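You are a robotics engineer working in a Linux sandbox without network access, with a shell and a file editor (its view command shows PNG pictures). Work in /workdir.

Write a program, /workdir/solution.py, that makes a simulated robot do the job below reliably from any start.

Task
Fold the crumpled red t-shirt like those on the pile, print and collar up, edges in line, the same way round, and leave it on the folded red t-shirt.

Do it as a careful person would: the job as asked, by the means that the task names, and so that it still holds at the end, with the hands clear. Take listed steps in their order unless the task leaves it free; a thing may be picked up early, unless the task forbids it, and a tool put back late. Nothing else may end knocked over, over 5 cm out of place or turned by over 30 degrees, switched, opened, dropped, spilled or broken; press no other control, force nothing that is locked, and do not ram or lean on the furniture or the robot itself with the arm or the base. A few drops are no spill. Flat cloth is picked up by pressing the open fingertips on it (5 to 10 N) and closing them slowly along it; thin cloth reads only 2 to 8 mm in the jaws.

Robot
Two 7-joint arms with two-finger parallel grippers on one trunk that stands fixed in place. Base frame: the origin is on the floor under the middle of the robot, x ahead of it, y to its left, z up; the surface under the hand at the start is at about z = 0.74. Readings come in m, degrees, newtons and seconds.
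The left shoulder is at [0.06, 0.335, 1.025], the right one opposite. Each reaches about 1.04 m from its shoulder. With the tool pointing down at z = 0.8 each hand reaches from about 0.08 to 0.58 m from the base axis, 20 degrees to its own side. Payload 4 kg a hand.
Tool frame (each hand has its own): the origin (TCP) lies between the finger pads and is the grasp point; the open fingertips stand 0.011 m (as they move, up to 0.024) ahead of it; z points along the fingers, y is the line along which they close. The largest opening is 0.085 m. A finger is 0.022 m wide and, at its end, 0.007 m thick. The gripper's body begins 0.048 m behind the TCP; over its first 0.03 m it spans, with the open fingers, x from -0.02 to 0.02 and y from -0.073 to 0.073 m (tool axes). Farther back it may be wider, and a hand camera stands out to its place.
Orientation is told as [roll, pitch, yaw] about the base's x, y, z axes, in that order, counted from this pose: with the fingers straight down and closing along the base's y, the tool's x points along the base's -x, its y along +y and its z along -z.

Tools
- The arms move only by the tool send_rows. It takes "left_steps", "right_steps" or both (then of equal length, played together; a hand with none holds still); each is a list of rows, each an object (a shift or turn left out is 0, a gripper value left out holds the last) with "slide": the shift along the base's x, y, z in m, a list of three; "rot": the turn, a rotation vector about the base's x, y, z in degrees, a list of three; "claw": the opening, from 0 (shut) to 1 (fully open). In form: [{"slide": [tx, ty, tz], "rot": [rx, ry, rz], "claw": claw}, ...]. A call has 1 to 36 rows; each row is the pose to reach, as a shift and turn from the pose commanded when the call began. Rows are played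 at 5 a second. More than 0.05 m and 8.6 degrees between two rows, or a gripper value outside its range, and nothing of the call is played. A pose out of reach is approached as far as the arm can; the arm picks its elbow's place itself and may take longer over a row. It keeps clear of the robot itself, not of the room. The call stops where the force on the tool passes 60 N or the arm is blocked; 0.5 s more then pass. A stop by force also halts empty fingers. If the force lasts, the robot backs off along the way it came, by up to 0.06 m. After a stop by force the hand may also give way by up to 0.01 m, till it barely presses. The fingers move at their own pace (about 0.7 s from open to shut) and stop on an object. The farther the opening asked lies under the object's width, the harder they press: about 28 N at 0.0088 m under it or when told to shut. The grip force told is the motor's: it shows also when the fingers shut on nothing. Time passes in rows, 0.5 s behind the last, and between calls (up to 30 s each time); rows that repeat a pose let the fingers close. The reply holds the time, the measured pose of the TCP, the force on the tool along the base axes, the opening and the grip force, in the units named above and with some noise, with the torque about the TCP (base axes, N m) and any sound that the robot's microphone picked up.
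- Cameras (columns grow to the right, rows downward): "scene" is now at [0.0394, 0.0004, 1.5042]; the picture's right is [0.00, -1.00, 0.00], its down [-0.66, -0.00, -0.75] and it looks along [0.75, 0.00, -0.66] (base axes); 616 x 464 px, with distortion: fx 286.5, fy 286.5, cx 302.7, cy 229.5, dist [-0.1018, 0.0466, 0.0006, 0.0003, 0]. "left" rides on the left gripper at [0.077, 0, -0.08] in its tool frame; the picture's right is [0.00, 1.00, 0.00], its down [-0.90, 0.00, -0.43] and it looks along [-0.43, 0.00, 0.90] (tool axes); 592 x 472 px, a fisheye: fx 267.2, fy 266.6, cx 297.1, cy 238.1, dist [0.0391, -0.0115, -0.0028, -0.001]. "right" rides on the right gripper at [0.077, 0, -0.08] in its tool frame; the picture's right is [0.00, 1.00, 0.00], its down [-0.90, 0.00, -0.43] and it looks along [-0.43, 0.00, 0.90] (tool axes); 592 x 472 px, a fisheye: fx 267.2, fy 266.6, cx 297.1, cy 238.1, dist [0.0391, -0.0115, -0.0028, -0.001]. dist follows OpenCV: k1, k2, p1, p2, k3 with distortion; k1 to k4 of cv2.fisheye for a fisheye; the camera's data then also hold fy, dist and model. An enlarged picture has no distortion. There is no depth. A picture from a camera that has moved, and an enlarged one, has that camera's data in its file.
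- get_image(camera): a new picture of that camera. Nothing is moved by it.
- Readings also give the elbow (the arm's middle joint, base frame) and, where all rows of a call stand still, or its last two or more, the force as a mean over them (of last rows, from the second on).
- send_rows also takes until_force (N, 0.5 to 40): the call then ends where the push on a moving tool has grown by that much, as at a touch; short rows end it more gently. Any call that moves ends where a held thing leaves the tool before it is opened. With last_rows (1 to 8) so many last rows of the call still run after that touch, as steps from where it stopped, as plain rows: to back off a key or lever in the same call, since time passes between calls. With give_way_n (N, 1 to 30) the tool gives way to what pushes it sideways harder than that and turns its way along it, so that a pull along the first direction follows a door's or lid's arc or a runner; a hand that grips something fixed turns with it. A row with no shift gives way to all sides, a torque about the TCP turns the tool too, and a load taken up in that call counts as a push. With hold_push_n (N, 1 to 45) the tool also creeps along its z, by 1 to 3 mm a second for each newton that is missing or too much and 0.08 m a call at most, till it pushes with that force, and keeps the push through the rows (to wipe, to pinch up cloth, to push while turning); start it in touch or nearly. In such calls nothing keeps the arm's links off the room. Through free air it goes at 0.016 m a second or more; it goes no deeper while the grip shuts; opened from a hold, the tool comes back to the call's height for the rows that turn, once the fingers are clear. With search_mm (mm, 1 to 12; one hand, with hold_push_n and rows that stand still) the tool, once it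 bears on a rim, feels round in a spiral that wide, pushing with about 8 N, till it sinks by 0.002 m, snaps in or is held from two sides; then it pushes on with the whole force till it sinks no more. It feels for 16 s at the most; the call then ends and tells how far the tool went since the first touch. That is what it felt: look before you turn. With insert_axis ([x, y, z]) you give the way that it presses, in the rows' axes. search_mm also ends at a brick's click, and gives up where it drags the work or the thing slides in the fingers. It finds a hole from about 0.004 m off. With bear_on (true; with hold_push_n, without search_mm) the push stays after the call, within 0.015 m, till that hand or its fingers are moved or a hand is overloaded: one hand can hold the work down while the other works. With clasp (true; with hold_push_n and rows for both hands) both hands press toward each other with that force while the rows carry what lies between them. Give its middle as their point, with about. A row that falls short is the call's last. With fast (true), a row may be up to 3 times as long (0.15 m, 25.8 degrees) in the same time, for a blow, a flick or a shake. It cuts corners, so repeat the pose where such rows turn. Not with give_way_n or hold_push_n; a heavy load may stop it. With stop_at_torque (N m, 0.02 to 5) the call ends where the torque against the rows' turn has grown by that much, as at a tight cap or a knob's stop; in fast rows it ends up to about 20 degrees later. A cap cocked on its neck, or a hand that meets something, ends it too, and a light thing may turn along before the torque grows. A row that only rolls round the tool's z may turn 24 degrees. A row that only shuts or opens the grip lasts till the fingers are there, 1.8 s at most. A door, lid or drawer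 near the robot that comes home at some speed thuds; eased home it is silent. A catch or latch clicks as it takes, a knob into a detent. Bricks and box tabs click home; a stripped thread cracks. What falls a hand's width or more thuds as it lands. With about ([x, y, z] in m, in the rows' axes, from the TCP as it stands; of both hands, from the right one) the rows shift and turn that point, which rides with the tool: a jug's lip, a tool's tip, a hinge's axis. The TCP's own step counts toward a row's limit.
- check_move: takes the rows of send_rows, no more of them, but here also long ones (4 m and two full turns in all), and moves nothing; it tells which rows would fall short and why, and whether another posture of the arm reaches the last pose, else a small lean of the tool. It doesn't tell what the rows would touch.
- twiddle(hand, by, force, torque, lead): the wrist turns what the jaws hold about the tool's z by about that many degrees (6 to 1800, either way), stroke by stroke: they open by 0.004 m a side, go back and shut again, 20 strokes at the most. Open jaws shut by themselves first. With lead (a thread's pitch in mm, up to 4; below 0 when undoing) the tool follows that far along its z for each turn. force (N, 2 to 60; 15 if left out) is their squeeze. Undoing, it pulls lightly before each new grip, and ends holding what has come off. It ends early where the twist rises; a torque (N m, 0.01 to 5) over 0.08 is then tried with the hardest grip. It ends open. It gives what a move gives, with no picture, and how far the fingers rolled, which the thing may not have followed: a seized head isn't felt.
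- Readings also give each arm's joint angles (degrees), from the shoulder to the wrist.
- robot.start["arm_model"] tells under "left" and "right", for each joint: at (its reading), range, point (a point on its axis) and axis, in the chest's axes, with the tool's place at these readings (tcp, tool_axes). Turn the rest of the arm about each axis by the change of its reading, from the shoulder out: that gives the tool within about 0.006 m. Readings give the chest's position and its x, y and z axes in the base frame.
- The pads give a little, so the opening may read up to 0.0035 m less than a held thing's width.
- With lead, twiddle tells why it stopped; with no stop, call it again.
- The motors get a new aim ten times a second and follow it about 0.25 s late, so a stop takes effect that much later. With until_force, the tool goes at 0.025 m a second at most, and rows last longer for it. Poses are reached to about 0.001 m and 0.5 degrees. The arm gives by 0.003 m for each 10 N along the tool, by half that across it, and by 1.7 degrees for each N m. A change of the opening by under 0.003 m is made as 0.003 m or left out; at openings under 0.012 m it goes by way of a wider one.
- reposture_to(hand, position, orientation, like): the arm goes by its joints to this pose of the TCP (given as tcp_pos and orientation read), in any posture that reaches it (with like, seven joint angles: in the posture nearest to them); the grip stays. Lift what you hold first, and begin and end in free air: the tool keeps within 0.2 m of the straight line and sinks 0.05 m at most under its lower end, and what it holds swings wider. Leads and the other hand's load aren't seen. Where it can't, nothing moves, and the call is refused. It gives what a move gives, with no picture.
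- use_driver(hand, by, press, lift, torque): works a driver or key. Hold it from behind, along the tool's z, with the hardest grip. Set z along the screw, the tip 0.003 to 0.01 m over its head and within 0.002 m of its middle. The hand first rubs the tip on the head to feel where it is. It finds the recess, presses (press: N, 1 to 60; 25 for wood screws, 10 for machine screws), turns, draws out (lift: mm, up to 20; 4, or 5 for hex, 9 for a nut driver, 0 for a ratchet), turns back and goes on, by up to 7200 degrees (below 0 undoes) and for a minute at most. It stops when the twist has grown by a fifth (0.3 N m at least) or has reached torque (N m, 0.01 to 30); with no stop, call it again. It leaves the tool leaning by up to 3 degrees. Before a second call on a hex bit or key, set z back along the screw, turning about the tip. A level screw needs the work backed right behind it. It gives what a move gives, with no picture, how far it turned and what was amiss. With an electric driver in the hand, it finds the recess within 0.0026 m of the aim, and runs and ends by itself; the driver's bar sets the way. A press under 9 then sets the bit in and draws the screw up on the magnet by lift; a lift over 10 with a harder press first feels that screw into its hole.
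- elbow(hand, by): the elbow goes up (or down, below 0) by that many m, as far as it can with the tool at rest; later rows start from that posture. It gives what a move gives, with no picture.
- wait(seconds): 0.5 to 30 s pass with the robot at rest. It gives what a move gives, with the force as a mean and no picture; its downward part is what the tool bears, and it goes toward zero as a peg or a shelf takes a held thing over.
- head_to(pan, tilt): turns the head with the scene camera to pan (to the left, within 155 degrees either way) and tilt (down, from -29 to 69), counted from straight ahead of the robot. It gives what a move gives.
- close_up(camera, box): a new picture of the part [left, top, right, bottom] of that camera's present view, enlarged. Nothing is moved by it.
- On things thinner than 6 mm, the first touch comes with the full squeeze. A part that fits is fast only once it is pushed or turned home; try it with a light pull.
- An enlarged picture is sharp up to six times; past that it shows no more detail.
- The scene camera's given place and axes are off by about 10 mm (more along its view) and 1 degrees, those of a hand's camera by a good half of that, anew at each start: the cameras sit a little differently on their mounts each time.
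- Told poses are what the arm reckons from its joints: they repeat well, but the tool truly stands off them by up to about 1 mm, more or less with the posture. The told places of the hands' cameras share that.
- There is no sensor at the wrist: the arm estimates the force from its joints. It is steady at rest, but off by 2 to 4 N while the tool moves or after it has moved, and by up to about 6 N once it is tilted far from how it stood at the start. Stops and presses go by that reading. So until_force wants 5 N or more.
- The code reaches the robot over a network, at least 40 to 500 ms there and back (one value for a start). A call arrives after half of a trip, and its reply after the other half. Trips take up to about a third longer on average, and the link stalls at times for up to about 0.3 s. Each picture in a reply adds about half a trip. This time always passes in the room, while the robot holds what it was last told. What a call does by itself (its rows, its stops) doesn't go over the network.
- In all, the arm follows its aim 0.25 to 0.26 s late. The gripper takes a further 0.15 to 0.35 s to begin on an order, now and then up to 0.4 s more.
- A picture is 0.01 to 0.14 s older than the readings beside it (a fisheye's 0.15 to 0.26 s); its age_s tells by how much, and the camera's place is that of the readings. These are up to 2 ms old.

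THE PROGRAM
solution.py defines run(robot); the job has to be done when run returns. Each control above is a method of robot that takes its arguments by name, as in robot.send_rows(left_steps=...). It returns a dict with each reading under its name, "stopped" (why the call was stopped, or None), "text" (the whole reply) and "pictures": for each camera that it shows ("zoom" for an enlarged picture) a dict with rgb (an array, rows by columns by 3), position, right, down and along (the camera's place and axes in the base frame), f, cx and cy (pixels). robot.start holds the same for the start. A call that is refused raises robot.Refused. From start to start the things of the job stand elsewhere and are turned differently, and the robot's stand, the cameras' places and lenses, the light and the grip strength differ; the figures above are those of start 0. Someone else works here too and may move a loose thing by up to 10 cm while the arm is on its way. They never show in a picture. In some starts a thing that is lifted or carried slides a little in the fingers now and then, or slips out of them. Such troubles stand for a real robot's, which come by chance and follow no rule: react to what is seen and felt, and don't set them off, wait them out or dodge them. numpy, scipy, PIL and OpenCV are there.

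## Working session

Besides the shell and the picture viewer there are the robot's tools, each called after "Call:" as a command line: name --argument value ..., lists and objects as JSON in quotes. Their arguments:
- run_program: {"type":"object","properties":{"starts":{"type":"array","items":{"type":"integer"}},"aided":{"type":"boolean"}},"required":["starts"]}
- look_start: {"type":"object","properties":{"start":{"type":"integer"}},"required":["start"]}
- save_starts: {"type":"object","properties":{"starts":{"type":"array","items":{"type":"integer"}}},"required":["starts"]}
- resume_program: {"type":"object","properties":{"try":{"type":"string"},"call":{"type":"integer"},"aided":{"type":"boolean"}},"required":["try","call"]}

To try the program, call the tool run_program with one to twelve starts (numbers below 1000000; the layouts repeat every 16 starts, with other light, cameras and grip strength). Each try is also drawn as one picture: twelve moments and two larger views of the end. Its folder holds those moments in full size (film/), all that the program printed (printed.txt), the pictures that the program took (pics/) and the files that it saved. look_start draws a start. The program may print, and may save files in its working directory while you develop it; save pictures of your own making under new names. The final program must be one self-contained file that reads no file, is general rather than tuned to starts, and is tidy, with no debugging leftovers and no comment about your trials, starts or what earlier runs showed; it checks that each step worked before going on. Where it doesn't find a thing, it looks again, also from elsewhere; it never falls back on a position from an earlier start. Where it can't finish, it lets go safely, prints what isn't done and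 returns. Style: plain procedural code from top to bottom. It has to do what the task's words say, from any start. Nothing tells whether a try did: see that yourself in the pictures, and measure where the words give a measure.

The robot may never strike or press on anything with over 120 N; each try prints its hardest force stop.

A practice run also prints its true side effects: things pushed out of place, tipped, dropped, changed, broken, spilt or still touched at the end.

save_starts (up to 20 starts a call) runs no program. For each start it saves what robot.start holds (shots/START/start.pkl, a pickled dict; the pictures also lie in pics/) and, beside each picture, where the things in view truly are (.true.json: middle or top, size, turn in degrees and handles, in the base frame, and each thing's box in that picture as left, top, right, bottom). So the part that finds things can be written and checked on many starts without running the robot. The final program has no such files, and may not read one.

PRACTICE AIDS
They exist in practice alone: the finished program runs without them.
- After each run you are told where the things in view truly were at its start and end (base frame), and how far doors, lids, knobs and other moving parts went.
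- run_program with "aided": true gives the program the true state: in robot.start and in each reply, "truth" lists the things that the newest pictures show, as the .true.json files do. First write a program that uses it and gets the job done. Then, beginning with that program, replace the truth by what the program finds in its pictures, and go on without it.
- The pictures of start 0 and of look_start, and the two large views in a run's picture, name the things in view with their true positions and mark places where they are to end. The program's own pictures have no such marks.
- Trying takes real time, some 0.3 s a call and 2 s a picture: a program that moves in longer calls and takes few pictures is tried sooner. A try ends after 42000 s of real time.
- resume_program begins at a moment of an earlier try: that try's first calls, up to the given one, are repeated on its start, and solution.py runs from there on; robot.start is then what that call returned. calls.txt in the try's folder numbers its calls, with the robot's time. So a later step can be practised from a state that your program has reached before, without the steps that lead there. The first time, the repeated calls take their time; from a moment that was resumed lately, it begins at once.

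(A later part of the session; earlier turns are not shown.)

View /tmp/m0.png

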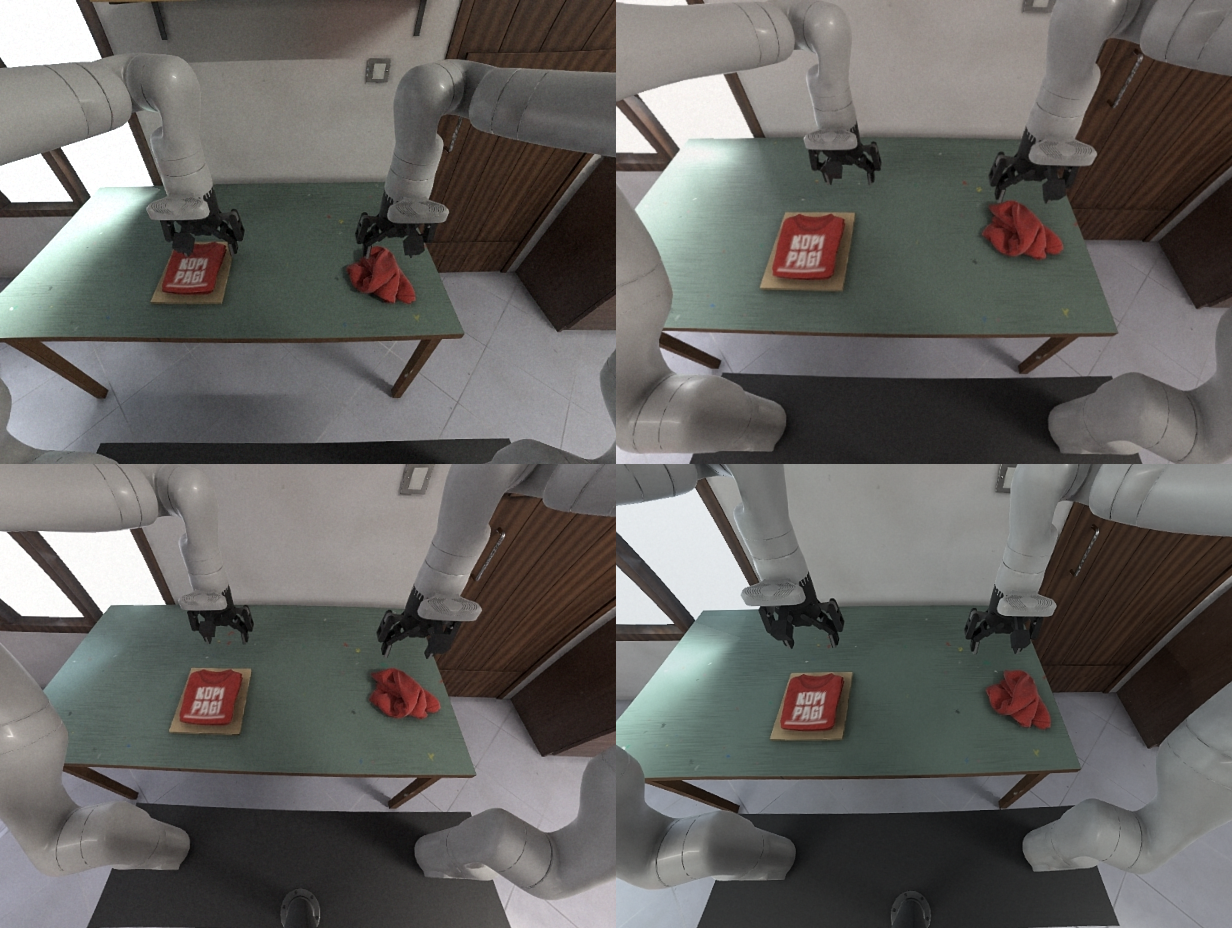

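View /tmp/m1.png

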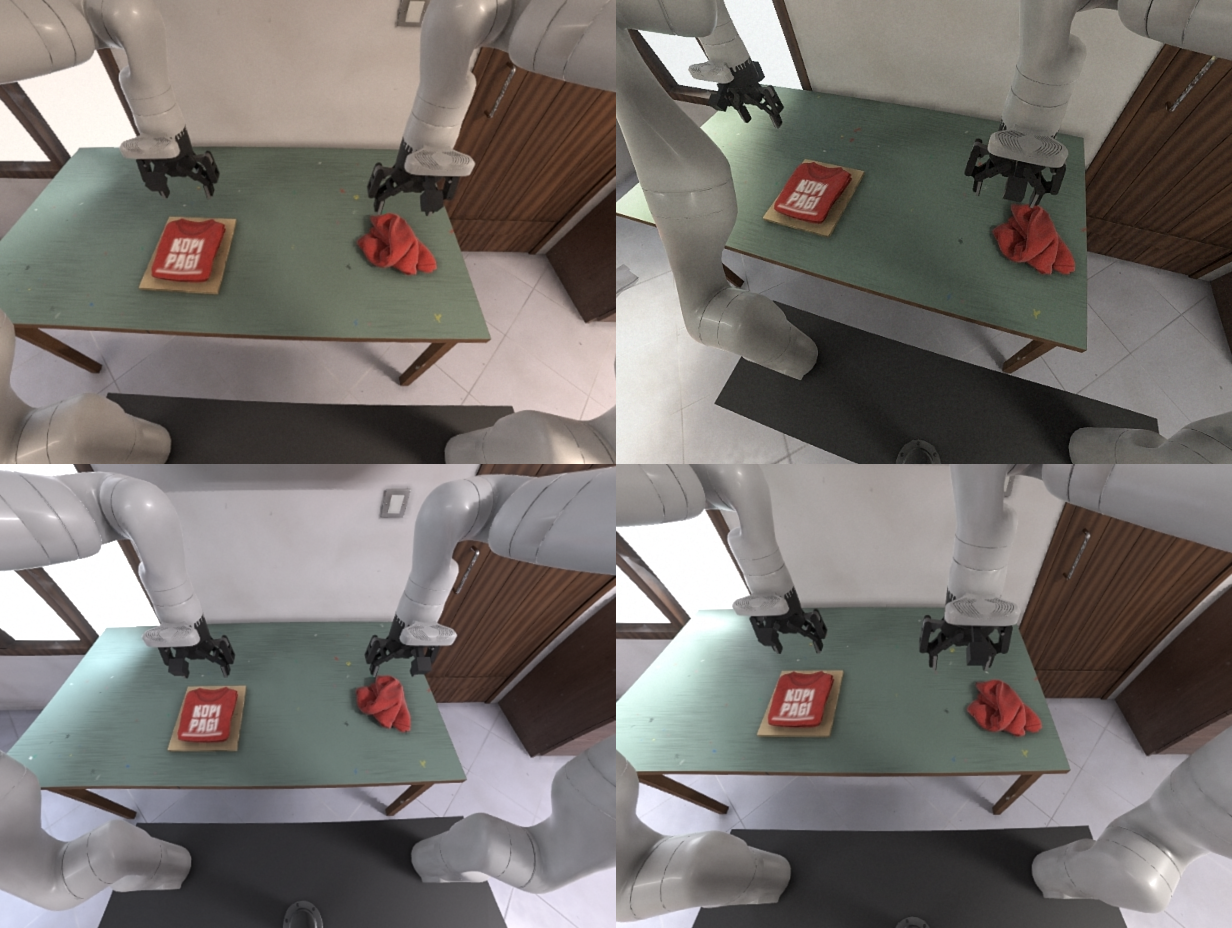

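View /tmp/m2.png

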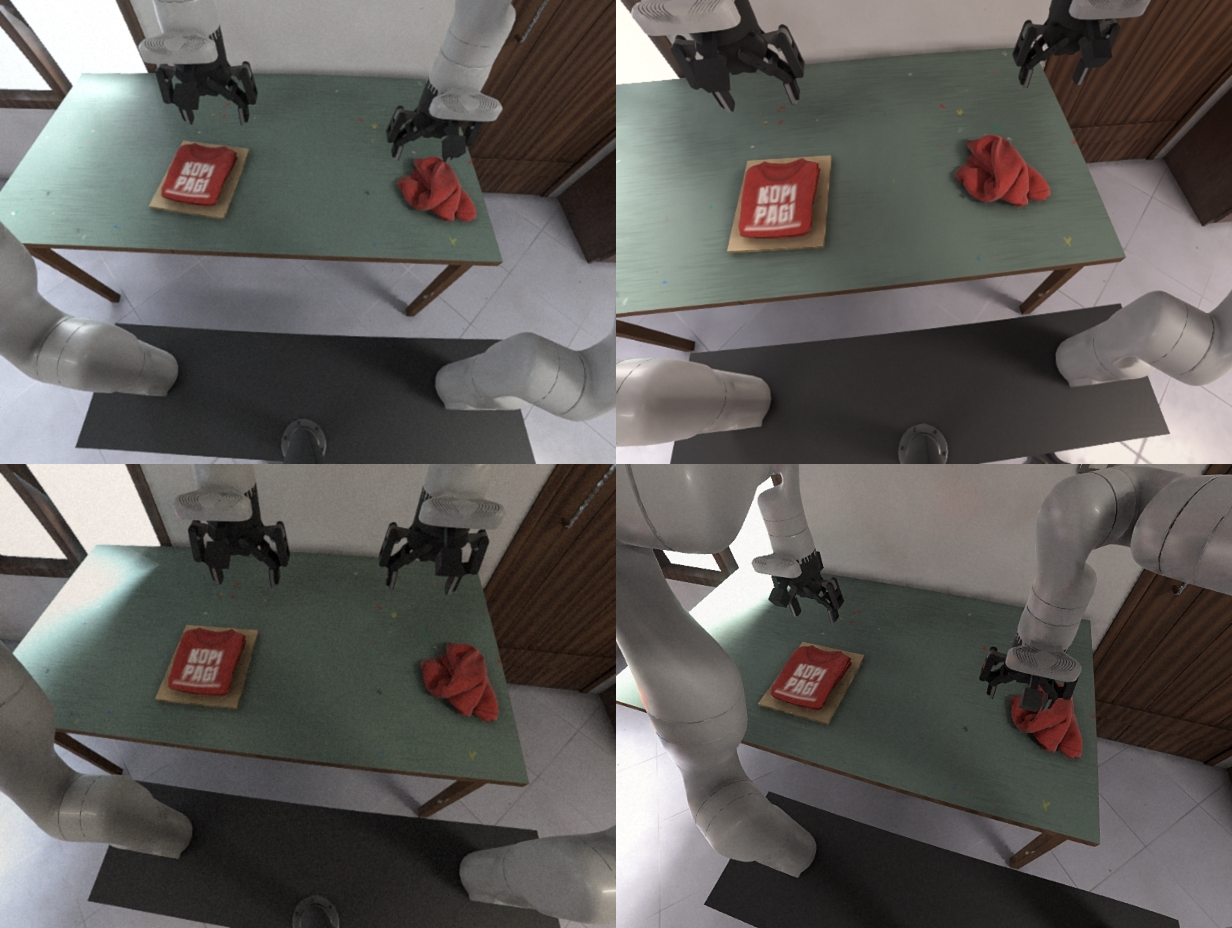

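View /tmp/m3.png

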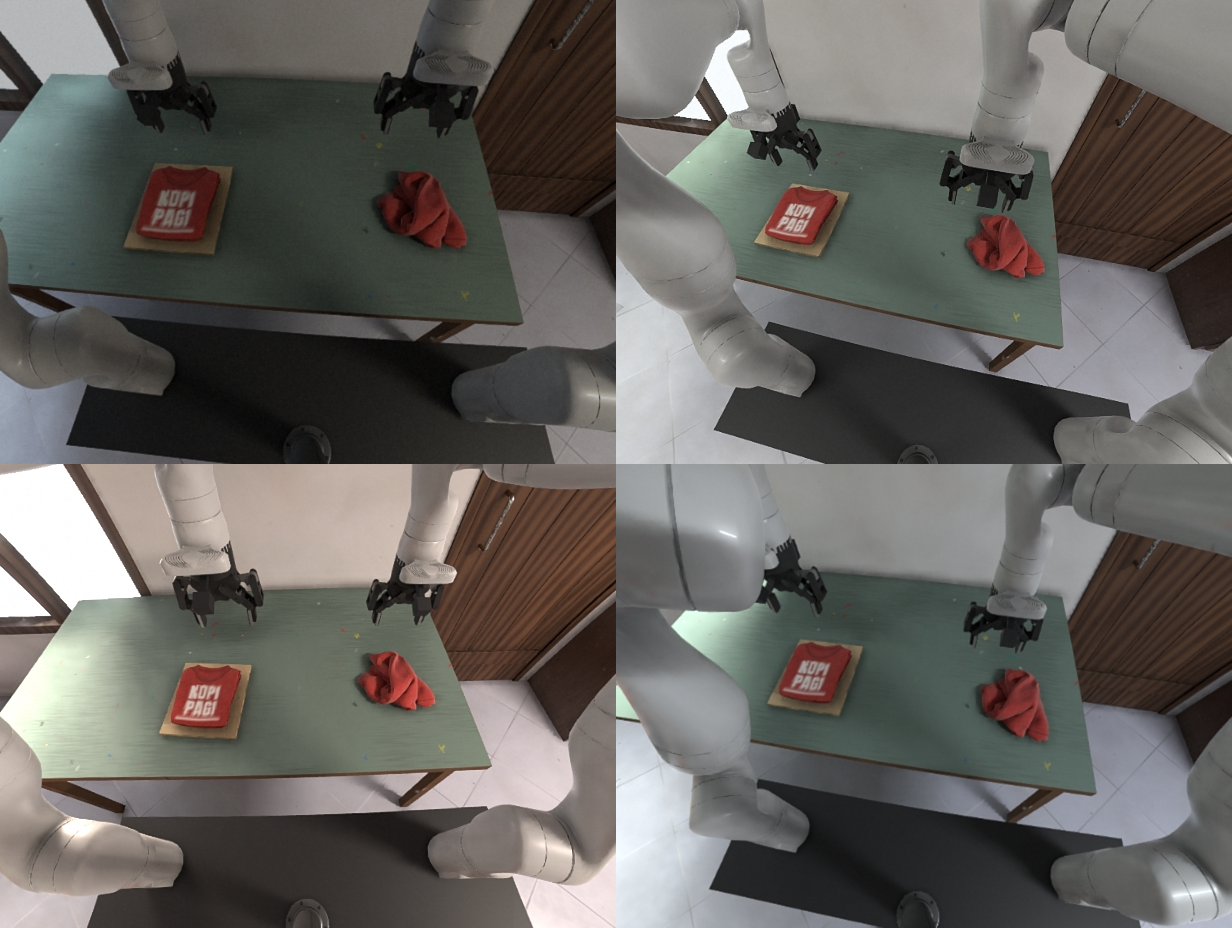

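```bash
mkdir -p /workdir/dev && cd /workdir/dev && cat > cam.py <<'EOF'
import numpy as np, cv2, json
def load(path):
    d=json.load(open(path.replace('.png','.json')))
    d={k:(np.array(v) if isinstance(v,list) else v) for k,v in d.items()}
    d['rgb']=cv2.imread(path)[:,:,::-1].copy()
    return d
def project(pic, P):
    P=np.asarray(P,float)
    d=P-pic['position']
    x,y,z=d@pic['right'],d@pic['down'],d@pic['along']
    z=np.maximum(z,1e-4)
    a,b=x/z,y/z
    k=pic.get('dist')
    if k is not None and pic.get('model')=='fisheye':
        r=np.hypot(a,b)+1e-12; t=np.arctan(r)
        s=t*(1+k[0]*t**2+k[1]*t**4+k[2]*t**6+k[3]*t**8)/r
        a,b=a*s,b*s
    elif k is not None:
        r2=a*a+b*b; s=1+k[0]*r2+k[1]*r2**2+k[4]*r2**3
        a,b=a*s+2*k[2]*a*b+k[3]*(r2+2*a*a), b*s+k[2]*(r2+2*b*b)+2*k[3]*a*b
    return np.stack([pic['cx']+pic['f']*a, pic['cy']+pic.get('fy',pic['f'])*b],-1)
def rays(pic, uv):
    uv=np.asarray(uv,float).reshape(-1,1,2)
    K=np.array([[pic['f'],0,pic['cx']],[0,pic.get('fy',pic['f']),pic['cy']],[0,0,1]])
    k=pic.get('dist')
    if k is None: n=(uv.reshape(-1,2)-[pic['cx'],pic['cy']])/[K[0,0],K[1,1]]
    elif pic.get('model')=='fisheye': n=cv2.fisheye.undistortPoints(uv,K,np.array(k,float)).reshape(-1,2)
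    else: n=cv2.undistortPoints(uv,K,np.array(k,float)).reshape(-1,2)
    d=n[:,:1]*pic['right']+n[:,1:]*pic['down']+pic['along']
    return d/np.linalg.norm(d,axis=1,keepdims=True)
def onplane(pic,uv,z):
    d=rays(pic,uv); t=(z-pic['position'][2])/d[:,2]
    return pic['position']+d*t[:,None]
def ortho(pic,z=0.74,x0=0.1,x1=1.2,y0=-0.8,y1=1.2,res=0.002):
    xs=np.arange(x1,x0,-res); ys=np.arange(y1,y0,-res)
    Y,X=np.meshgrid(ys,xs)
    uv=project(pic,np.stack([X,Y,np.full_like(X,z)],-1)).astype(np.float32)
    return cv2.remap(pic['rgb'],uv[...,0],uv[...,1],cv2.INTER_LINEAR)
EOF
python3 -c "
from cam import *
p=load('../shots/4/pics/000_scene.png')
print(onplane(p,[[489,338],[447,150],[79,148],[15,324]],0.74))
p=load('../shots/6/pics/000_scene.png')
print(onplane(p,[[465,316],[420,161],[104,164],[8,322]],0.74))
p=load('../shots/12/pics/000_scene.png')
print(onplane(p,[[522,322],[470,85],[50,75]],0.74))
p=load('../shots/9/pics/000_scene.png')
print(onplane(p,[[507,258],[428,51],[0,83],[0,310]],0.74))
import pickle
for i in range(16):
    s=pickle.load(open(f'../shots/{i}/start.pkl','rb'))
    print(i,s['left_tcp_pos'],s['right_tcp_pos'],s['left_orientation'],s['right_orientation'],s['head pan, tilt'],s['chest position'],s['pictures']['scene']['position'],s['pictures']['scene']['f'],s['pictures']['left']['f'],s['left_joint angles'],s['right_joint angles'])
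"
cat > /workdir/solution.py <<'EOF'
import numpy as np, time
from scipy.spatial.transform import Rotation as R
def run(robot):
    st=dict(robot.start)
    print(st.get('truth'))
    def go(hand,pos,claw=None,step=0.045,**kw):
        nonlocal st
        d=np.array(pos)-np.array(st[hand+'_tcp_pos'])
        n=max(1,int(np.ceil(np.linalg.norm(d)/step)))
        rows=[{'slide':(d*(i+1)/n).tolist()} for i in range(n)]
        if claw is not None:
            for r in rows: r['claw']=claw
        t=time.time()
        st=robot.send_rows(**{hand+'_steps':rows},**kw)
        print('---',hand,pos,'real',time.time()-t,list(st['pictures']))
        print(st['text'])
    sh=[t for t in st['truth']['things'] if t['name']=='red t-shirt'][0] if isinstance(st['truth'],dict) else [t for t in st['truth'] if t['name']=='red t-shirt'][0]
    c=sh['centre']
    go('right',[c[0]-0.05,c[1],0.95])
    robot.get_image(camera='right')
    go('right',[c[0],c[1],0.87])
    go('right',[c[0],c[1],0.765],step=0.02)
    go('right',[c[0],c[1],0.765],claw=0)
    go('right',[c[0],c[1],1.2])
    go('right',[0.55,-0.1,1.35])
    st=robot.get_image(camera='scene')
    print(st.get('truth'))
EOF
```

```text
[[ 0.31232437 -0.46962609  0.74      ]
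 [ 1.11905741 -0.59913343  0.74      ]
 [ 1.12818743  1.00050973  0.74      ]
 [ 0.3302673   0.77020957  0.74      ]]
[[ 0.24178226 -0.50717091  0.74      ]
 [ 0.98318623 -0.61125785  0.74      ]
 [ 1.04052782  0.93258936  0.74      ]
 [ 0.28399198  0.87083881  0.74      ]]
[[ 0.2251806  -0.48213761  0.74      ]
 [ 1.06269959 -0.52073919  0.74      ]
 [ 1.03109237  1.01939782  0.74      ]]
[[ 0.26710146 -0.5330768   0.74      ]
 [ 1.06525739 -0.57481351  0.74      ]
 [ 1.07767063  0.91596998  0.74      ]
 [ 0.26948938  0.66041196  0.74      ]]
0 [0.4221, 0.183, 1.1011] [0.424, -0.1779, 1.0874] [0.0, 0.0, 0.0] [0.1, 0.0, 0.0] [0.2, 41.3] [0.0001, -0.0002, 1.0247] [3.9400e-02 4.0000e-04 1.5042e+00] 286.5 267.2 [4.5, 12.0, -22.2, 83.8, 4.5, 85.2, 153.4] [-18.2, 19.2, -57.0, 84.8, 16.0, 84.6, 141.2]
1 [0.5202, 0.1561, 1.0254] [0.4163, -0.1965, 1.0863] [-0.1, -0.2, 0.0] [0.0, -0.1, 0.0] [0.7, 53.1] [0.0, -0.0, 1.0248] [2.7100e-02 1.0000e-03 1.4858e+00] 305.5 267.2 [0.9, 29.7, -33.2, 75.8, 16.0, 79.0, 146.4] [-24.7, 17.9, -61.0, 87.3, 15.7, 83.9, 143.1]
2 [0.5039, 0.2037, 1.0348] [0.4085, -0.212, 1.0985] [0.1, 0.1, 0.1] [0.0, 0.0, -0.2] [-0.2, 54.2] [0.0, -0.0001, 1.0249] [ 2.5800e-02 -3.0000e-04  1.4842e+00] 255.7 267.2 [-13.4, 28.9, -47.7, 80.2, 21.3, 80.3, 145.6] [-34.1, 20.2, -73.6, 87.1, 19.4, 87.1, 140.3]
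3 [0.4172, 0.1931, 1.1185] [0.4175, -0.1928, 1.0943] [0.0, 0.0, 0.0] [0.1, -0.1, 0.0] [-2.1, 54.0] [-0.0, 0.0, 1.0249] [ 0.0259 -0.003   1.4844] 265.7 267.2 [-11.3, 13.0, -41.5, 81.8, 8.6, 88.4, 150.3] [-23.7, 18.2, -61.1, 85.6, 15.9, 85.5, 142.6]
4 [0.4797, 0.2548, 1.0787] [0.4277, -0.1686, 1.0979] [0.0, 0.0, -0.1] [0.0, 0.0, 0.0] [0.7, 49.7] [0.0, -0.0001, 1.0247] [3.1100e-02 1.0000e-03 1.4909e+00] 307.4 267.2 [-22.0, 22.0, -47.9, 80.6, 16.2, 84.4, 154.8] [-10.4, 17.4, -46.9, 82.0, 12.6, 86.0, 143.9]
5 [0.4953, 0.5664, 1.037] [0.375, -0.0288, 1.0849] [0.0, 0.0, 0.0] [0.0, 0.0, 0.0] [16.7, 55.1] [-0.0001, 0.0001, 1.0247] [0.0212 0.0232 1.4829] 299.5 267.2 [-5.0, 29.0, 40.2, 75.1, -18.4, 82.3, -136.1] [43.7, 17.0, 0.3, 79.0, -0.1, 83.9, 136.5]
6 [0.4089, 0.2096, 1.0876] [0.4065, -0.2152, 1.0862] [0.0, 0.1, -0.1] [0.1, 0.0, 0.0] [-2.5, 52.8] [0.0001, -0.0, 1.0247] [ 0.0273 -0.0036  1.4862] 252.9 267.2 [-31.5, 18.7, -68.4, 88.6, 17.3, 84.6, 142.6] [-23.9, 12.7, -52.2, 89.9, 10.0, 82.3, 151.0]
7 [0.479, 0.257, 1.0686] [0.3663, -0.0857, 1.1347] [0.0, 0.0, 0.0] [0.0, -0.1, 0.0] [-0.9, 53.6] [-0.0001, -0.0, 1.0246] [ 2.6500e-02 -1.4000e-03  1.4851e+00] 268.8 267.2 [-7.2, 17.6, -23.6, 82.9, 7.0, 81.0, 163.5] [37.6, 10.6, -1.0, 78.4, 0.2, 91.0, 141.5]
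8 [0.4282, 0.1688, 1.1342] [0.4167, -0.1946, 1.0733] [0.0, -0.1, 0.0] [0.0, -0.1, 0.0] [2.7, 60.0] [-0.0001, -0.0, 1.0248] [0.0181 0.0035 1.4763] 313.9 267.2 [7.2, 13.3, -21.8, 76.2, 4.9, 91.4, 151.7] [-24.0, 18.5, -60.6, 89.1, 16.2, 81.8, 142.4]
9 [0.4254, 0.1739, 1.1336] [0.468, -0.2762, 1.0915] [0.0, -0.1, -0.1] [0.0, 0.0, 0.0] [-6.4, 62.2] [0.0, 0.0, 1.0248] [ 0.0147 -0.0079  1.4735] 338.9 267.2 [5.6, 12.7, -23.0, 77.0, 5.0, 91.1, 152.2] [-39.0, 34.0, -83.0, 80.9, 33.8, 93.6, 139.8]
10 [0.4268, 0.1719, 1.1331] [0.4459, -0.1112, 1.1302] [0.0, 0.0, -0.1] [0.0, 0.1, 0.0] [7.3, 59.4] [-0.0, 0.0, 1.0247] [0.0184 0.0095 1.4771] 319.0 267.2 [-6.9, 15.6, -41.6, 76.3, 10.3, 91.9, 146.8] [11.5, 20.3, -28.0, 68.6, 9.3, 93.3, 142.5]
11 [0.4772, 0.4064, 1.0547] [0.3734, -0.0445, 1.0542] [0.0, -0.1, 0.0] [0.0, -0.2, 0.0] [16.7, 53.1] [-0.0001, 0.0001, 1.0249] [0.0236 0.0239 1.4858] 318.8 267.2 [23.3, 19.2, 47.6, 87.1, -14.3, 79.9, -154.7] [34.6, 16.5, -10.4, 85.7, 3.1, 77.9, 134.8]
12 [0.4675, 0.2771, 1.0266] [0.4382, -0.1412, 1.0782] [0.0, 0.0, 0.1] [0.1, 0.0, -0.1] [3.8, 60.5] [0.0, 0.0001, 1.0248] [0.0174 0.005  1.4757] 332.2 267.2 [-22.8, 20.1, -41.6, 91.1, 13.8, 73.9, 159.1] [-1.7, 19.6, -40.2, 81.6, 12.5, 83.3, 141.5]
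13 [0.4523, 0.4045, 1.0608] [0.3758, -0.0192, 1.1136] [-0.1, 0.0, 0.0] [0.0, 0.0, 0.0] [11.5, 53.8] [-0.0001, -0.0001, 1.0247] [0.0247 0.0163 1.4848] 284.1 267.2 [29.0, 16.2, 53.2, 90.7, -13.2, 79.8, -154.4] [44.8, 17.8, 0.6, 72.7, -0.2, 89.5, 135.8]
14 [0.4398, 0.1324, 1.1229] [0.4979, -0.2178, 1.0604] [0.0, 0.0, 0.0] [-0.1, -0.1, -0.1] [-1.8, 56.1] [-0.0, 0.0003, 1.0249] [ 0.0234 -0.0025  1.4815] 282.0 267.2 [7.5, 18.1, -29.2, 73.0, 8.7, 91.1, 144.7] [-13.3, 25.3, -43.6, 78.6, 17.4, 82.8, 150.3]
15 [0.43, 0.3331, 1.1002] [0.4519, -0.0847, 1.0405] [0.0, -0.1, 0.1] [0.0, 0.0, 0.0] [9.9, 55.3] [0.0002, -0.0001, 1.025] [0.0232 0.0138 1.4826] 293.5 267.2 [61.4, 22.6, 89.9, 89.8, -22.6, 90.1, -151.6] [18.8, 23.0, -19.9, 80.0, 7.8, 78.3, 141.2]
```

Call:
run_program --starts '[1]' --aided true

```text
start 1: the program ran to its end; ended at 17 s after 8 calls; force stops 0; side effects: kids tee is still touched; picture: runs/002_start1/film.png
truly, at the start (base frame, m): red pile top [0.516, 0.32, 0.794], turned -90.0 degrees; red t-shirt middle [0.579, -0.314, 0.766], its own corners (two of the hem, then the upper outer ends) [[0.578, -0.333, 0.741], [0.622, -0.283, 0.741], [0.65, -0.251, 0.745], [0.529, -0.399, 0.741]], the middle of its top edge [0.688, -0.278, 0.741], 24% lying open; folded red t-shirt middle [0.511, 0.315, 0.783], turned -89.0 degrees; folded red t-shirt middle [0.521, 0.319, 0.762], turned -91.0 degrees; shirt board middle [0.516, 0.32, 0.746], turned -90.0 degrees
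truly, at the end (base frame, m): red pile top [0.516, 0.32, 0.794], turned -90.0 degrees; red t-shirt middle [0.571, -0.269, 1.187], its own corners (two of the hem, then the upper outer ends) [[0.575, -0.274, 1.167], [0.638, -0.256, 1.16], [0.62, -0.227, 1.16], [0.537, -0.276, 1.097]], the middle of its top edge [0.66, -0.233, 1.142], 14% lying open; folded red t-shirt middle [0.511, 0.315, 0.783], turned -89.0 degrees; folded red t-shirt middle [0.521, 0.319, 0.762], turned -91.0 degrees; shirt board middle [0.516, 0.32, 0.746], turned -90.0 degrees
_gripper_width: 0.0853
left_gripper_force: 0.1
left_joint angles: [0.9, 29.7, -33.2, 75.8, 16.0, 79.0, 146.4]
left_elbow: [0.265, 0.333, 1.392]
right_tcp_pos: [0.5763, -0.3116, 1.1889]
right_orientation: [0.1, -0.1, -0.2]
right_ft_force: [1.2, -1.5, 0.3]
right_torque: [0.3, 0.13, 0.02]
right_gripper_width: 0.0176
right_gripper_force: 31.8
right_joint angles: [-12.6, 37.4, -48.4, 34.5, 30.1, 115.1, 164.5]
right_elbow: [0.3041, -0.3919, 1.3621]
right joints allow a turn about the tool's z of: [360.0, -10.0]
chest position: [0.0, -0.0, 1.0248]
chest axes: [[1.0, 0.0, 0.0], [0.0, 1.0, 0.0], [0.0, 0.0, 1.0]]
head pan, tilt: [0.7, 53.1]
--- right [0.55, -0.1, 1.35] real 39.30279207229614 []
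t: 16.0
left_tcp_pos: [0.5202, 0.1561, 1.0253]
left_orientation: [-0.1, -0.2, 0.0]
left_ft_force: [0.0, -0.7, -1.2]
left_torque: [0.17, 0.1, 0.0]
left_gripper_width: 0.0853
left_gripper_force: 0.2
left_joint angles: [0.9, 29.7, -33.2, 75.7, 16.0, 79.0, 146.4]
left_elbow: [0.265, 0.333, 1.392]
right_tcp_pos: [0.5706, -0.2759, 1.2144]
right_orientation: [0.2, -0.5, 0.0]
right_ft_force: [2.7, -2.8, 0.5]
right_torque: [0.49, 0.4, 0.07]
right_gripper_width: 0.0176
right_gripper_force: 31.6
right_joint angles: [7.1, 33.7, 4.4, 27.9, -3.0, 117.9, 175.1]
right_elbow: [0.2928, -0.3072, 1.3751]
right hand out of reach, approached as far as the arm can: row 2 (row 2: joint 6, 7 at its end (1 is at the shoulder); short by 0.045 m and 1.0 degrees)
right joints allow a turn about the tool's z of: [350.0, 0.0]
chest position: [0.0, -0.0, 1.0248]
chest axes: [[1.0, 0.0, 0.0], [0.0, 1.0, 0.0], [0.0, 0.0, 1.0]]
head pan, tilt: [0.7, 53.1]
[{'name': 'red pile', 'top': [0.516, 0.32, 0.794], 'size': [0.18, 0.22], 'yaw': -90.0}, {'name': 'red t-shirt', 'centre': [0.571, -0.269, 1.187], 'corners': [[0.49, -0.234, 1.198], [0.494, -0.317, 1.147], [0.671, -0.289, 1.18], [0.639, -0.202, 1.143]], 'top_z': 1.256, 'own_corners': [[0.575, -0.273, 1.167], [0.638, -0.256, 1.16], [0.62, -0.227, 1.16], [0.537, -0.276, 1.097]], 'lies_open': 0.13, 'neck': [0.66, -0.232, 1.142]}, {'name': 'folded red t-shirt', 'centre': [0.511, 0.315, 0.783], 'size': [0.189, 0.229, 0.021], 'yaw': -89.0, 'tilt': 0, 'foot_top_z': [0.773, 0.794]}, {'name': 'folded red t-shirt', 'centre': [0.521, 0.319, 0.762], 'size': [0.189, 0.229, 0.021], 'yaw': -91.0, 'tilt': 0, 'foot_top_z': [0.75, 0.774]}, {'name': 'shirt board', 'centre': [0.516, 0.32, 0.746], 'size': [0.23, 0.27, 0.012], 'yaw': -90.0, 'tilt': 0, 'foot_top_z': [0.74, 0.752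]}]
```

View /workdir/runs/002_start1/film.png

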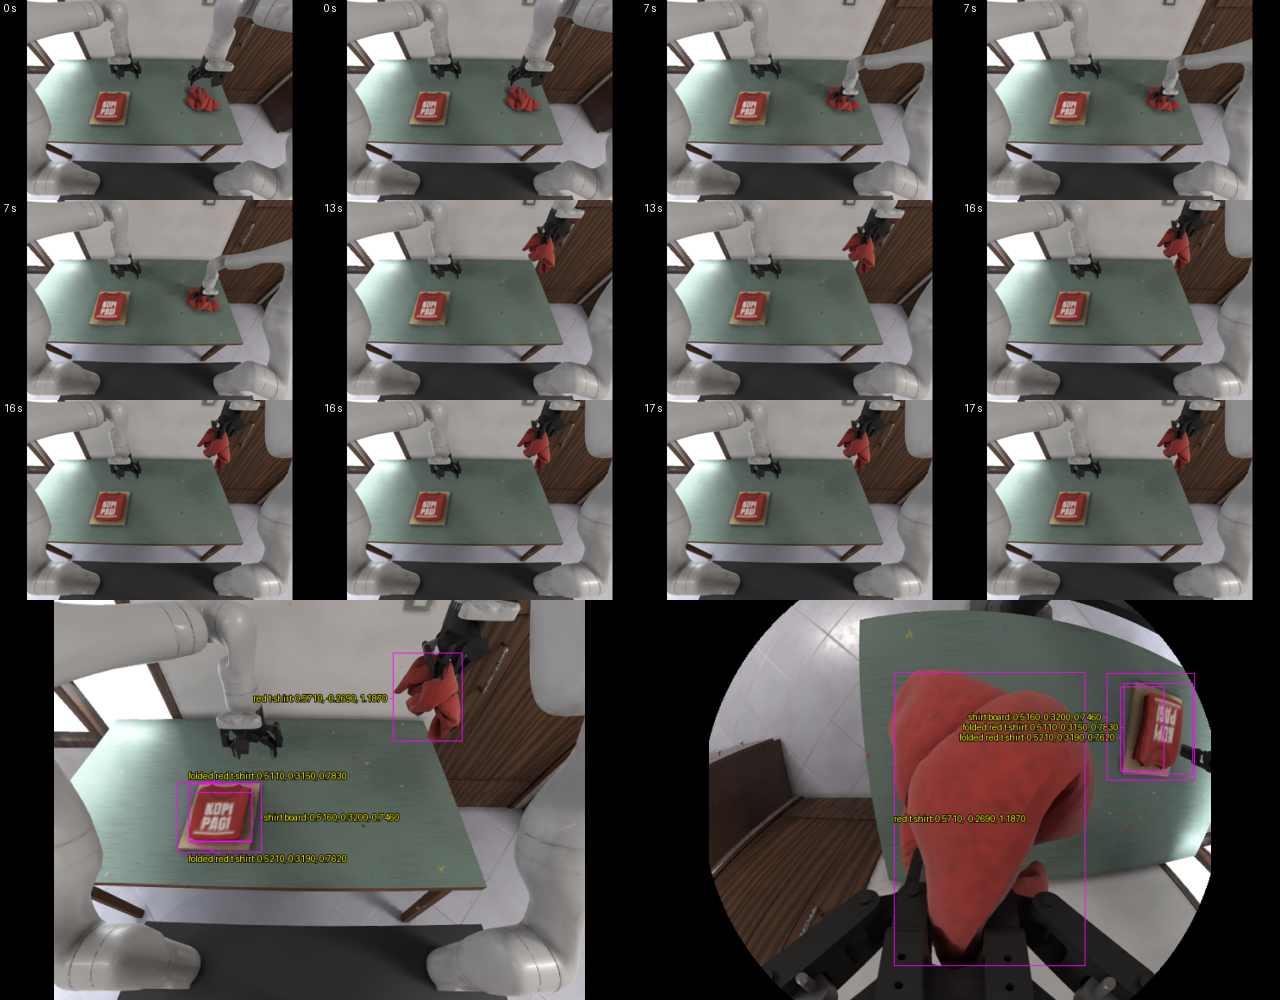

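```bash
cd /workdir/runs/002_start1; ls -R .; cat calls.txt; grep -E "^---|^t:|right_tcp|right_ft|right_gr|right_joint|reach" printed.txt
```

```text
.:
calls.txt
film
film.png
pics
printed.txt
solution.py

./film:
00_0s.png
01_0s.png
02_7s.png
03_7s.png
04_7s.png
05_13s.png
06_13s.png
07_16s.png
08_16s.png
09_16s.png
10_17s.png
11_17s.png

./pics:
000_left.json
000_left.png
000_right.json
000_right.png
000_scene.json
000_scene.png
002_right.json
002_right.png
010_scene.json
010_scene.png
1 2.4 s send_rows
2 2.7 s get_image
3 4.9 s send_rows
4 6.9 s send_rows
5 9.9 s send_rows
6 13.5 s send_rows
7 16.0 s send_rows
8 16.3 s get_image
--- right [0.5289999999999999, -0.314, 0.95] real 1.1290485858917236 []
t: 2.4
right_tcp_pos: [0.5291, -0.3131, 0.9503]
right_ft_force: [3.0, -3.1, 0.7]
right_gripper_width: 0.0853
right_gripper_force: 0.1
right_joint angles: [-29.1, 36.2, -51.6, 88.9, 29.6, 69.3, 152.3]
--- right [0.579, -0.314, 0.87] real 1.0267939567565918 []
t: 4.9
right_tcp_pos: [0.5795, -0.3158, 0.8703]
right_ft_force: [1.8, -2.4, 2.6]
right_gripper_width: 0.0853
right_gripper_force: 0.0
right_joint angles: [-23.9, 46.8, -46.1, 85.0, 35.9, 63.5, 150.6]
--- right [0.579, -0.314, 0.765] real 8.00547981262207 []
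t: 6.9
right_tcp_pos: [0.5785, -0.3133, 0.7654]
right_ft_force: [2.3, -2.1, 3.5]
right_gripper_width: 0.0853
right_gripper_force: 0.5
right_joint angles: [-20.8, 55.1, -39.9, 90.0, 42.8, 51.0, 145.0]
--- right [0.579, -0.314, 0.765] real 38.41274452209473 []
t: 9.9
right_tcp_pos: [0.5821, -0.3165, 0.7749]
right_ft_force: [0.4, -5.9, 17.2]
right_gripper_width: 0.0188
right_gripper_force: 36.0
right_joint angles: [-21.0, 54.2, -40.2, 89.5, 42.6, 51.8, 145.3]
--- right [0.579, -0.314, 1.2] real 54.278807163238525 []
t: 13.5
right_tcp_pos: [0.5763, -0.3116, 1.1889]
right_ft_force: [1.2, -1.5, 0.3]
right_gripper_width: 0.0176
right_gripper_force: 31.8
right_joint angles: [-12.6, 37.4, -48.4, 34.5, 30.1, 115.1, 164.5]
--- right [0.55, -0.1, 1.35] real 39.30279207229614 []
t: 16.0
right_tcp_pos: [0.5706, -0.2759, 1.2144]
right_ft_force: [2.7, -2.8, 0.5]
right_gripper_width: 0.0176
right_gripper_force: 31.6
right_joint angles: [7.1, 33.7, 4.4, 27.9, -3.0, 117.9, 175.1]
right hand out of reach, approached as far as the arm can: row 2 (row 2: joint 6, 7 at its end (1 is at the shoulder); short by 0.045 m and 1.0 degrees)
```

View /workdir/runs/002_start1/pics/002_right.png

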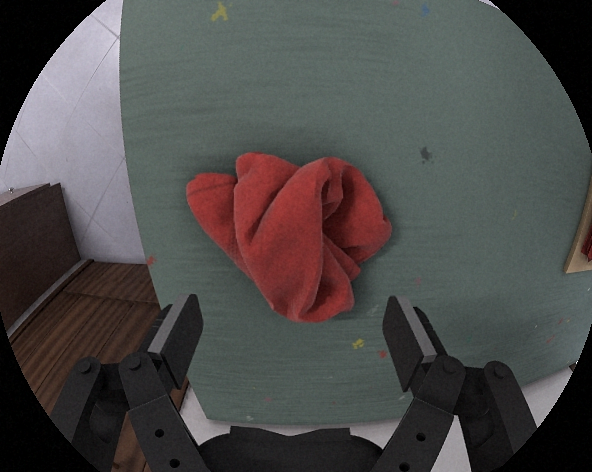

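```bash
cd /workdir; python3 -c "import mujoco; print(mujoco.__version__)"; lscpu | head -20; uptime
```

```text
3.10.0
 18:53:23 up  1:16,  0 users,  load average: 0.00, 0.02, 0.00bash: lscpu: command not found
```

```bash
cd /workdir/dev && cat > base.py <<'EOF'
import time
import numpy as np
import cv2
from scipy.spatial.transform import Rotation, Slerp

DOWN = np.diag([-1.0, 1.0, -1.0])
S = {}


def turn(yaw=0.0, pitch=0.0, roll=0.0):
    return Rotation.from_euler('xyz', [roll, pitch, yaw], degrees=True)


def init(robot):
    S['robot'] = robot
    S['cmd'] = {}
    S['t0'] = time.time()
    take(robot.start)
    for h in ('left', 'right'):
        S['cmd'][h] = measured(h)


def take(reply):
    S['last'] = reply
    return reply


def measured(h):
    r = S['last']
    return np.array(r[h + '_tcp_pos'], float), Rotation.from_euler('xyz', r[h + '_orientation'], degrees=True)


def status(tag=''):
    r = S['last']
    s = '[%s] t=%.1f real=%.0f stop=%s' % (tag, r['t'], time.time() - S['t0'], r.get('stopped'))
    for h in ('left', 'right'):
        s += '\n     %s p=%s o=%s F=%s w=%.4f g=%.0f q=%s' % (h[0], r[h + '_tcp_pos'], r[h + '_orientation'], r[h + '_ft_force'], r[h + '_gripper_width'], r[h + '_gripper_force'], [int(a) for a in r[h + '_joint angles']])
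    known = ('t:', 'left_', 'right_', 'chest', 'head pan', 'right joints allow', 'left joints allow')
    for line in r['text'].split('\n'):
        if line and not line.startswith(known):
            s += '\n     ! ' + line
    print(s, flush=True)


def truth(name='red t-shirt'):
    for t in S['last'].get('truth') or []:
        if t['name'] == name:
            return t


def play(paths, tag='', **kw):
    """paths: hand -> list of (pos, rot, claw) rows in absolute terms."""
    n = max(len(p) for p in paths.values())
    for a in range(0, n, 36):
        args = {}
        for h, path in paths.items():
            path = path + [path[-1]] * (n - len(path))
            p0, r0 = S['cmd'][h]
            rows = []
            for p, r, c in path[a:a + 36]:
                row = {'slide': (np.asarray(p) - p0).tolist(), 'rot': (r * r0.inv()).as_rotvec(degrees=True).tolist()}
                if c is not None:
                    row['claw'] = float(c)
                rows.append(row)
            args[h + '_steps'] = rows
            S['cmd'][h] = (np.asarray(p, float), r)
        reply = take(S['robot'].send_rows(**args, **kw))
        for h in paths:
            p, r = measured(h)
            if reply['stopped'] or 'hold_push_n' in kw or np.linalg.norm(p - S['cmd'][h][0]) > 0.012:
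                S['cmd'][h] = (p, r)
        status(tag)
        if reply['stopped']:
            break
    return reply


def move(step=0.045, ang=8.0, tag='', hold=0, **kw):
    """left=/right=: list of waypoints (pos, rot, claw); None keeps the value."""
    ways = {h: kw.pop(h) for h in ('left', 'right') if h in kw}
    ways = {h: (w if isinstance(w, list) else [w]) for h, w in ways.items()}
    cur = {h: S['cmd'][h] for h in ways}
    paths = {h: [] for h in ways}
    for k in range(max(len(w) for w in ways.values())):
        goal = {}
        n = 1
        for h, w in ways.items():
            p, r, c = (tuple(w[min(k, len(w) - 1)]) + (None, None))[:3]
            p = cur[h][0] if p is None else np.array(p, float)
            r = cur[h][1] if r is None else r
            goal[h] = (p, r, c)
            n = max(n, int(np.ceil(np.linalg.norm(p - cur[h][0]) / step)), int(np.ceil(np.degrees((r * cur[h][1].inv()).magnitude()) / ang)))
        for h, (p, r, c) in goal.items():
            p0, r0 = cur[h]
            rv = (r * r0.inv()).as_rotvec()
            for i in range(1, n + 1):
                paths[h].append((p0 + (p - p0) * i / n, Rotation.from_rotvec(rv * i / n) * r0, c))
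            cur[h] = (p, r)
    for h in paths:
        paths[h] += [paths[h][-1]] * hold
    return play(paths, tag=tag, **kw)


def snap(cam):
    r = take(S['robot'].get_image(camera=cam))
    t = truth()
    if t:
        print('   truth', t, flush=True)
    return r['pictures'][cam]


def zoom(cam, box):
    return take(S['robot'].close_up(camera=cam, box=[int(b) for b in box]))['pictures']['zoom']


def head(pan, tilt):
    take(S['robot'].head_to(pan=pan, tilt=tilt))

EOF
cat > mk.sh <<'EOF'
#!/bin/bash
# usage: mk.sh exp.py [more.py...] -> solution.py
cd /workdir/dev
cat base.py cam.py "$@" > /workdir/solution.py
python3 -c "import ast;ast.parse(open('/workdir/solution.py').read())" && echo built
EOF
chmod +x mk.sh
cat > e2.py <<'EOF'
def run(robot):
    init(robot)
    print('wall', time.time())
    t = truth()
    c = np.array(t['centre'])
    pile = truth('red pile')['top']
    tip = np.array(t['corners'][1])
    d = (c - tip)[:2]; d /= np.linalg.norm(d)
    variant = int(round(c[0] * 1000))
    g = np.array([*(tip[:2] + d * 0.025), 0.0])
    yaw = np.degrees(np.arctan2(d[1], d[0]))
    print('variant', variant, 'yaw', yaw)
    move(left=([pile[0] - 0.02, pile[1], 0.92], turn()), right=([g[0], g[1], 0.84], turn(yaw), 0.6), tag='above')
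    snap('left'); snap('right')
    move(right=([g[0], g[1], 0.775],), left=([0.4, 0.45, 1.1],), tag='near')
    move(right=([g[0], g[1], 0.74],), step=0.005, until_force=6, tag='touch')
    p, r = S['cmd']['right']
    if variant == 579:
        play({'right': [(p, r, cl) for cl in (0.5, 0.4, 0.3, 0.2, 0.1, 0, 0, 0)]}, hold_push_n=7, tag='pinch')
    else:
        play({'right': [(p + [0, 0, z], r, cl) for cl, z in ((0.4, 0.001), (0.2, 0.003), (0, 0.005), (0, 0.006), (0, 0.006))]}, tag='pinch')
    snap('right')
    move(right=[([g[0], g[1], 0.95],), ([0.55, -0.15, 1.40], turn(yaw, -70))], tag='lift')
    head(-10, 35)
    snap('scene'); snap('right')
    print('wall', time.time())
EOF
./mk.sh e2.py
```

```text
built
```

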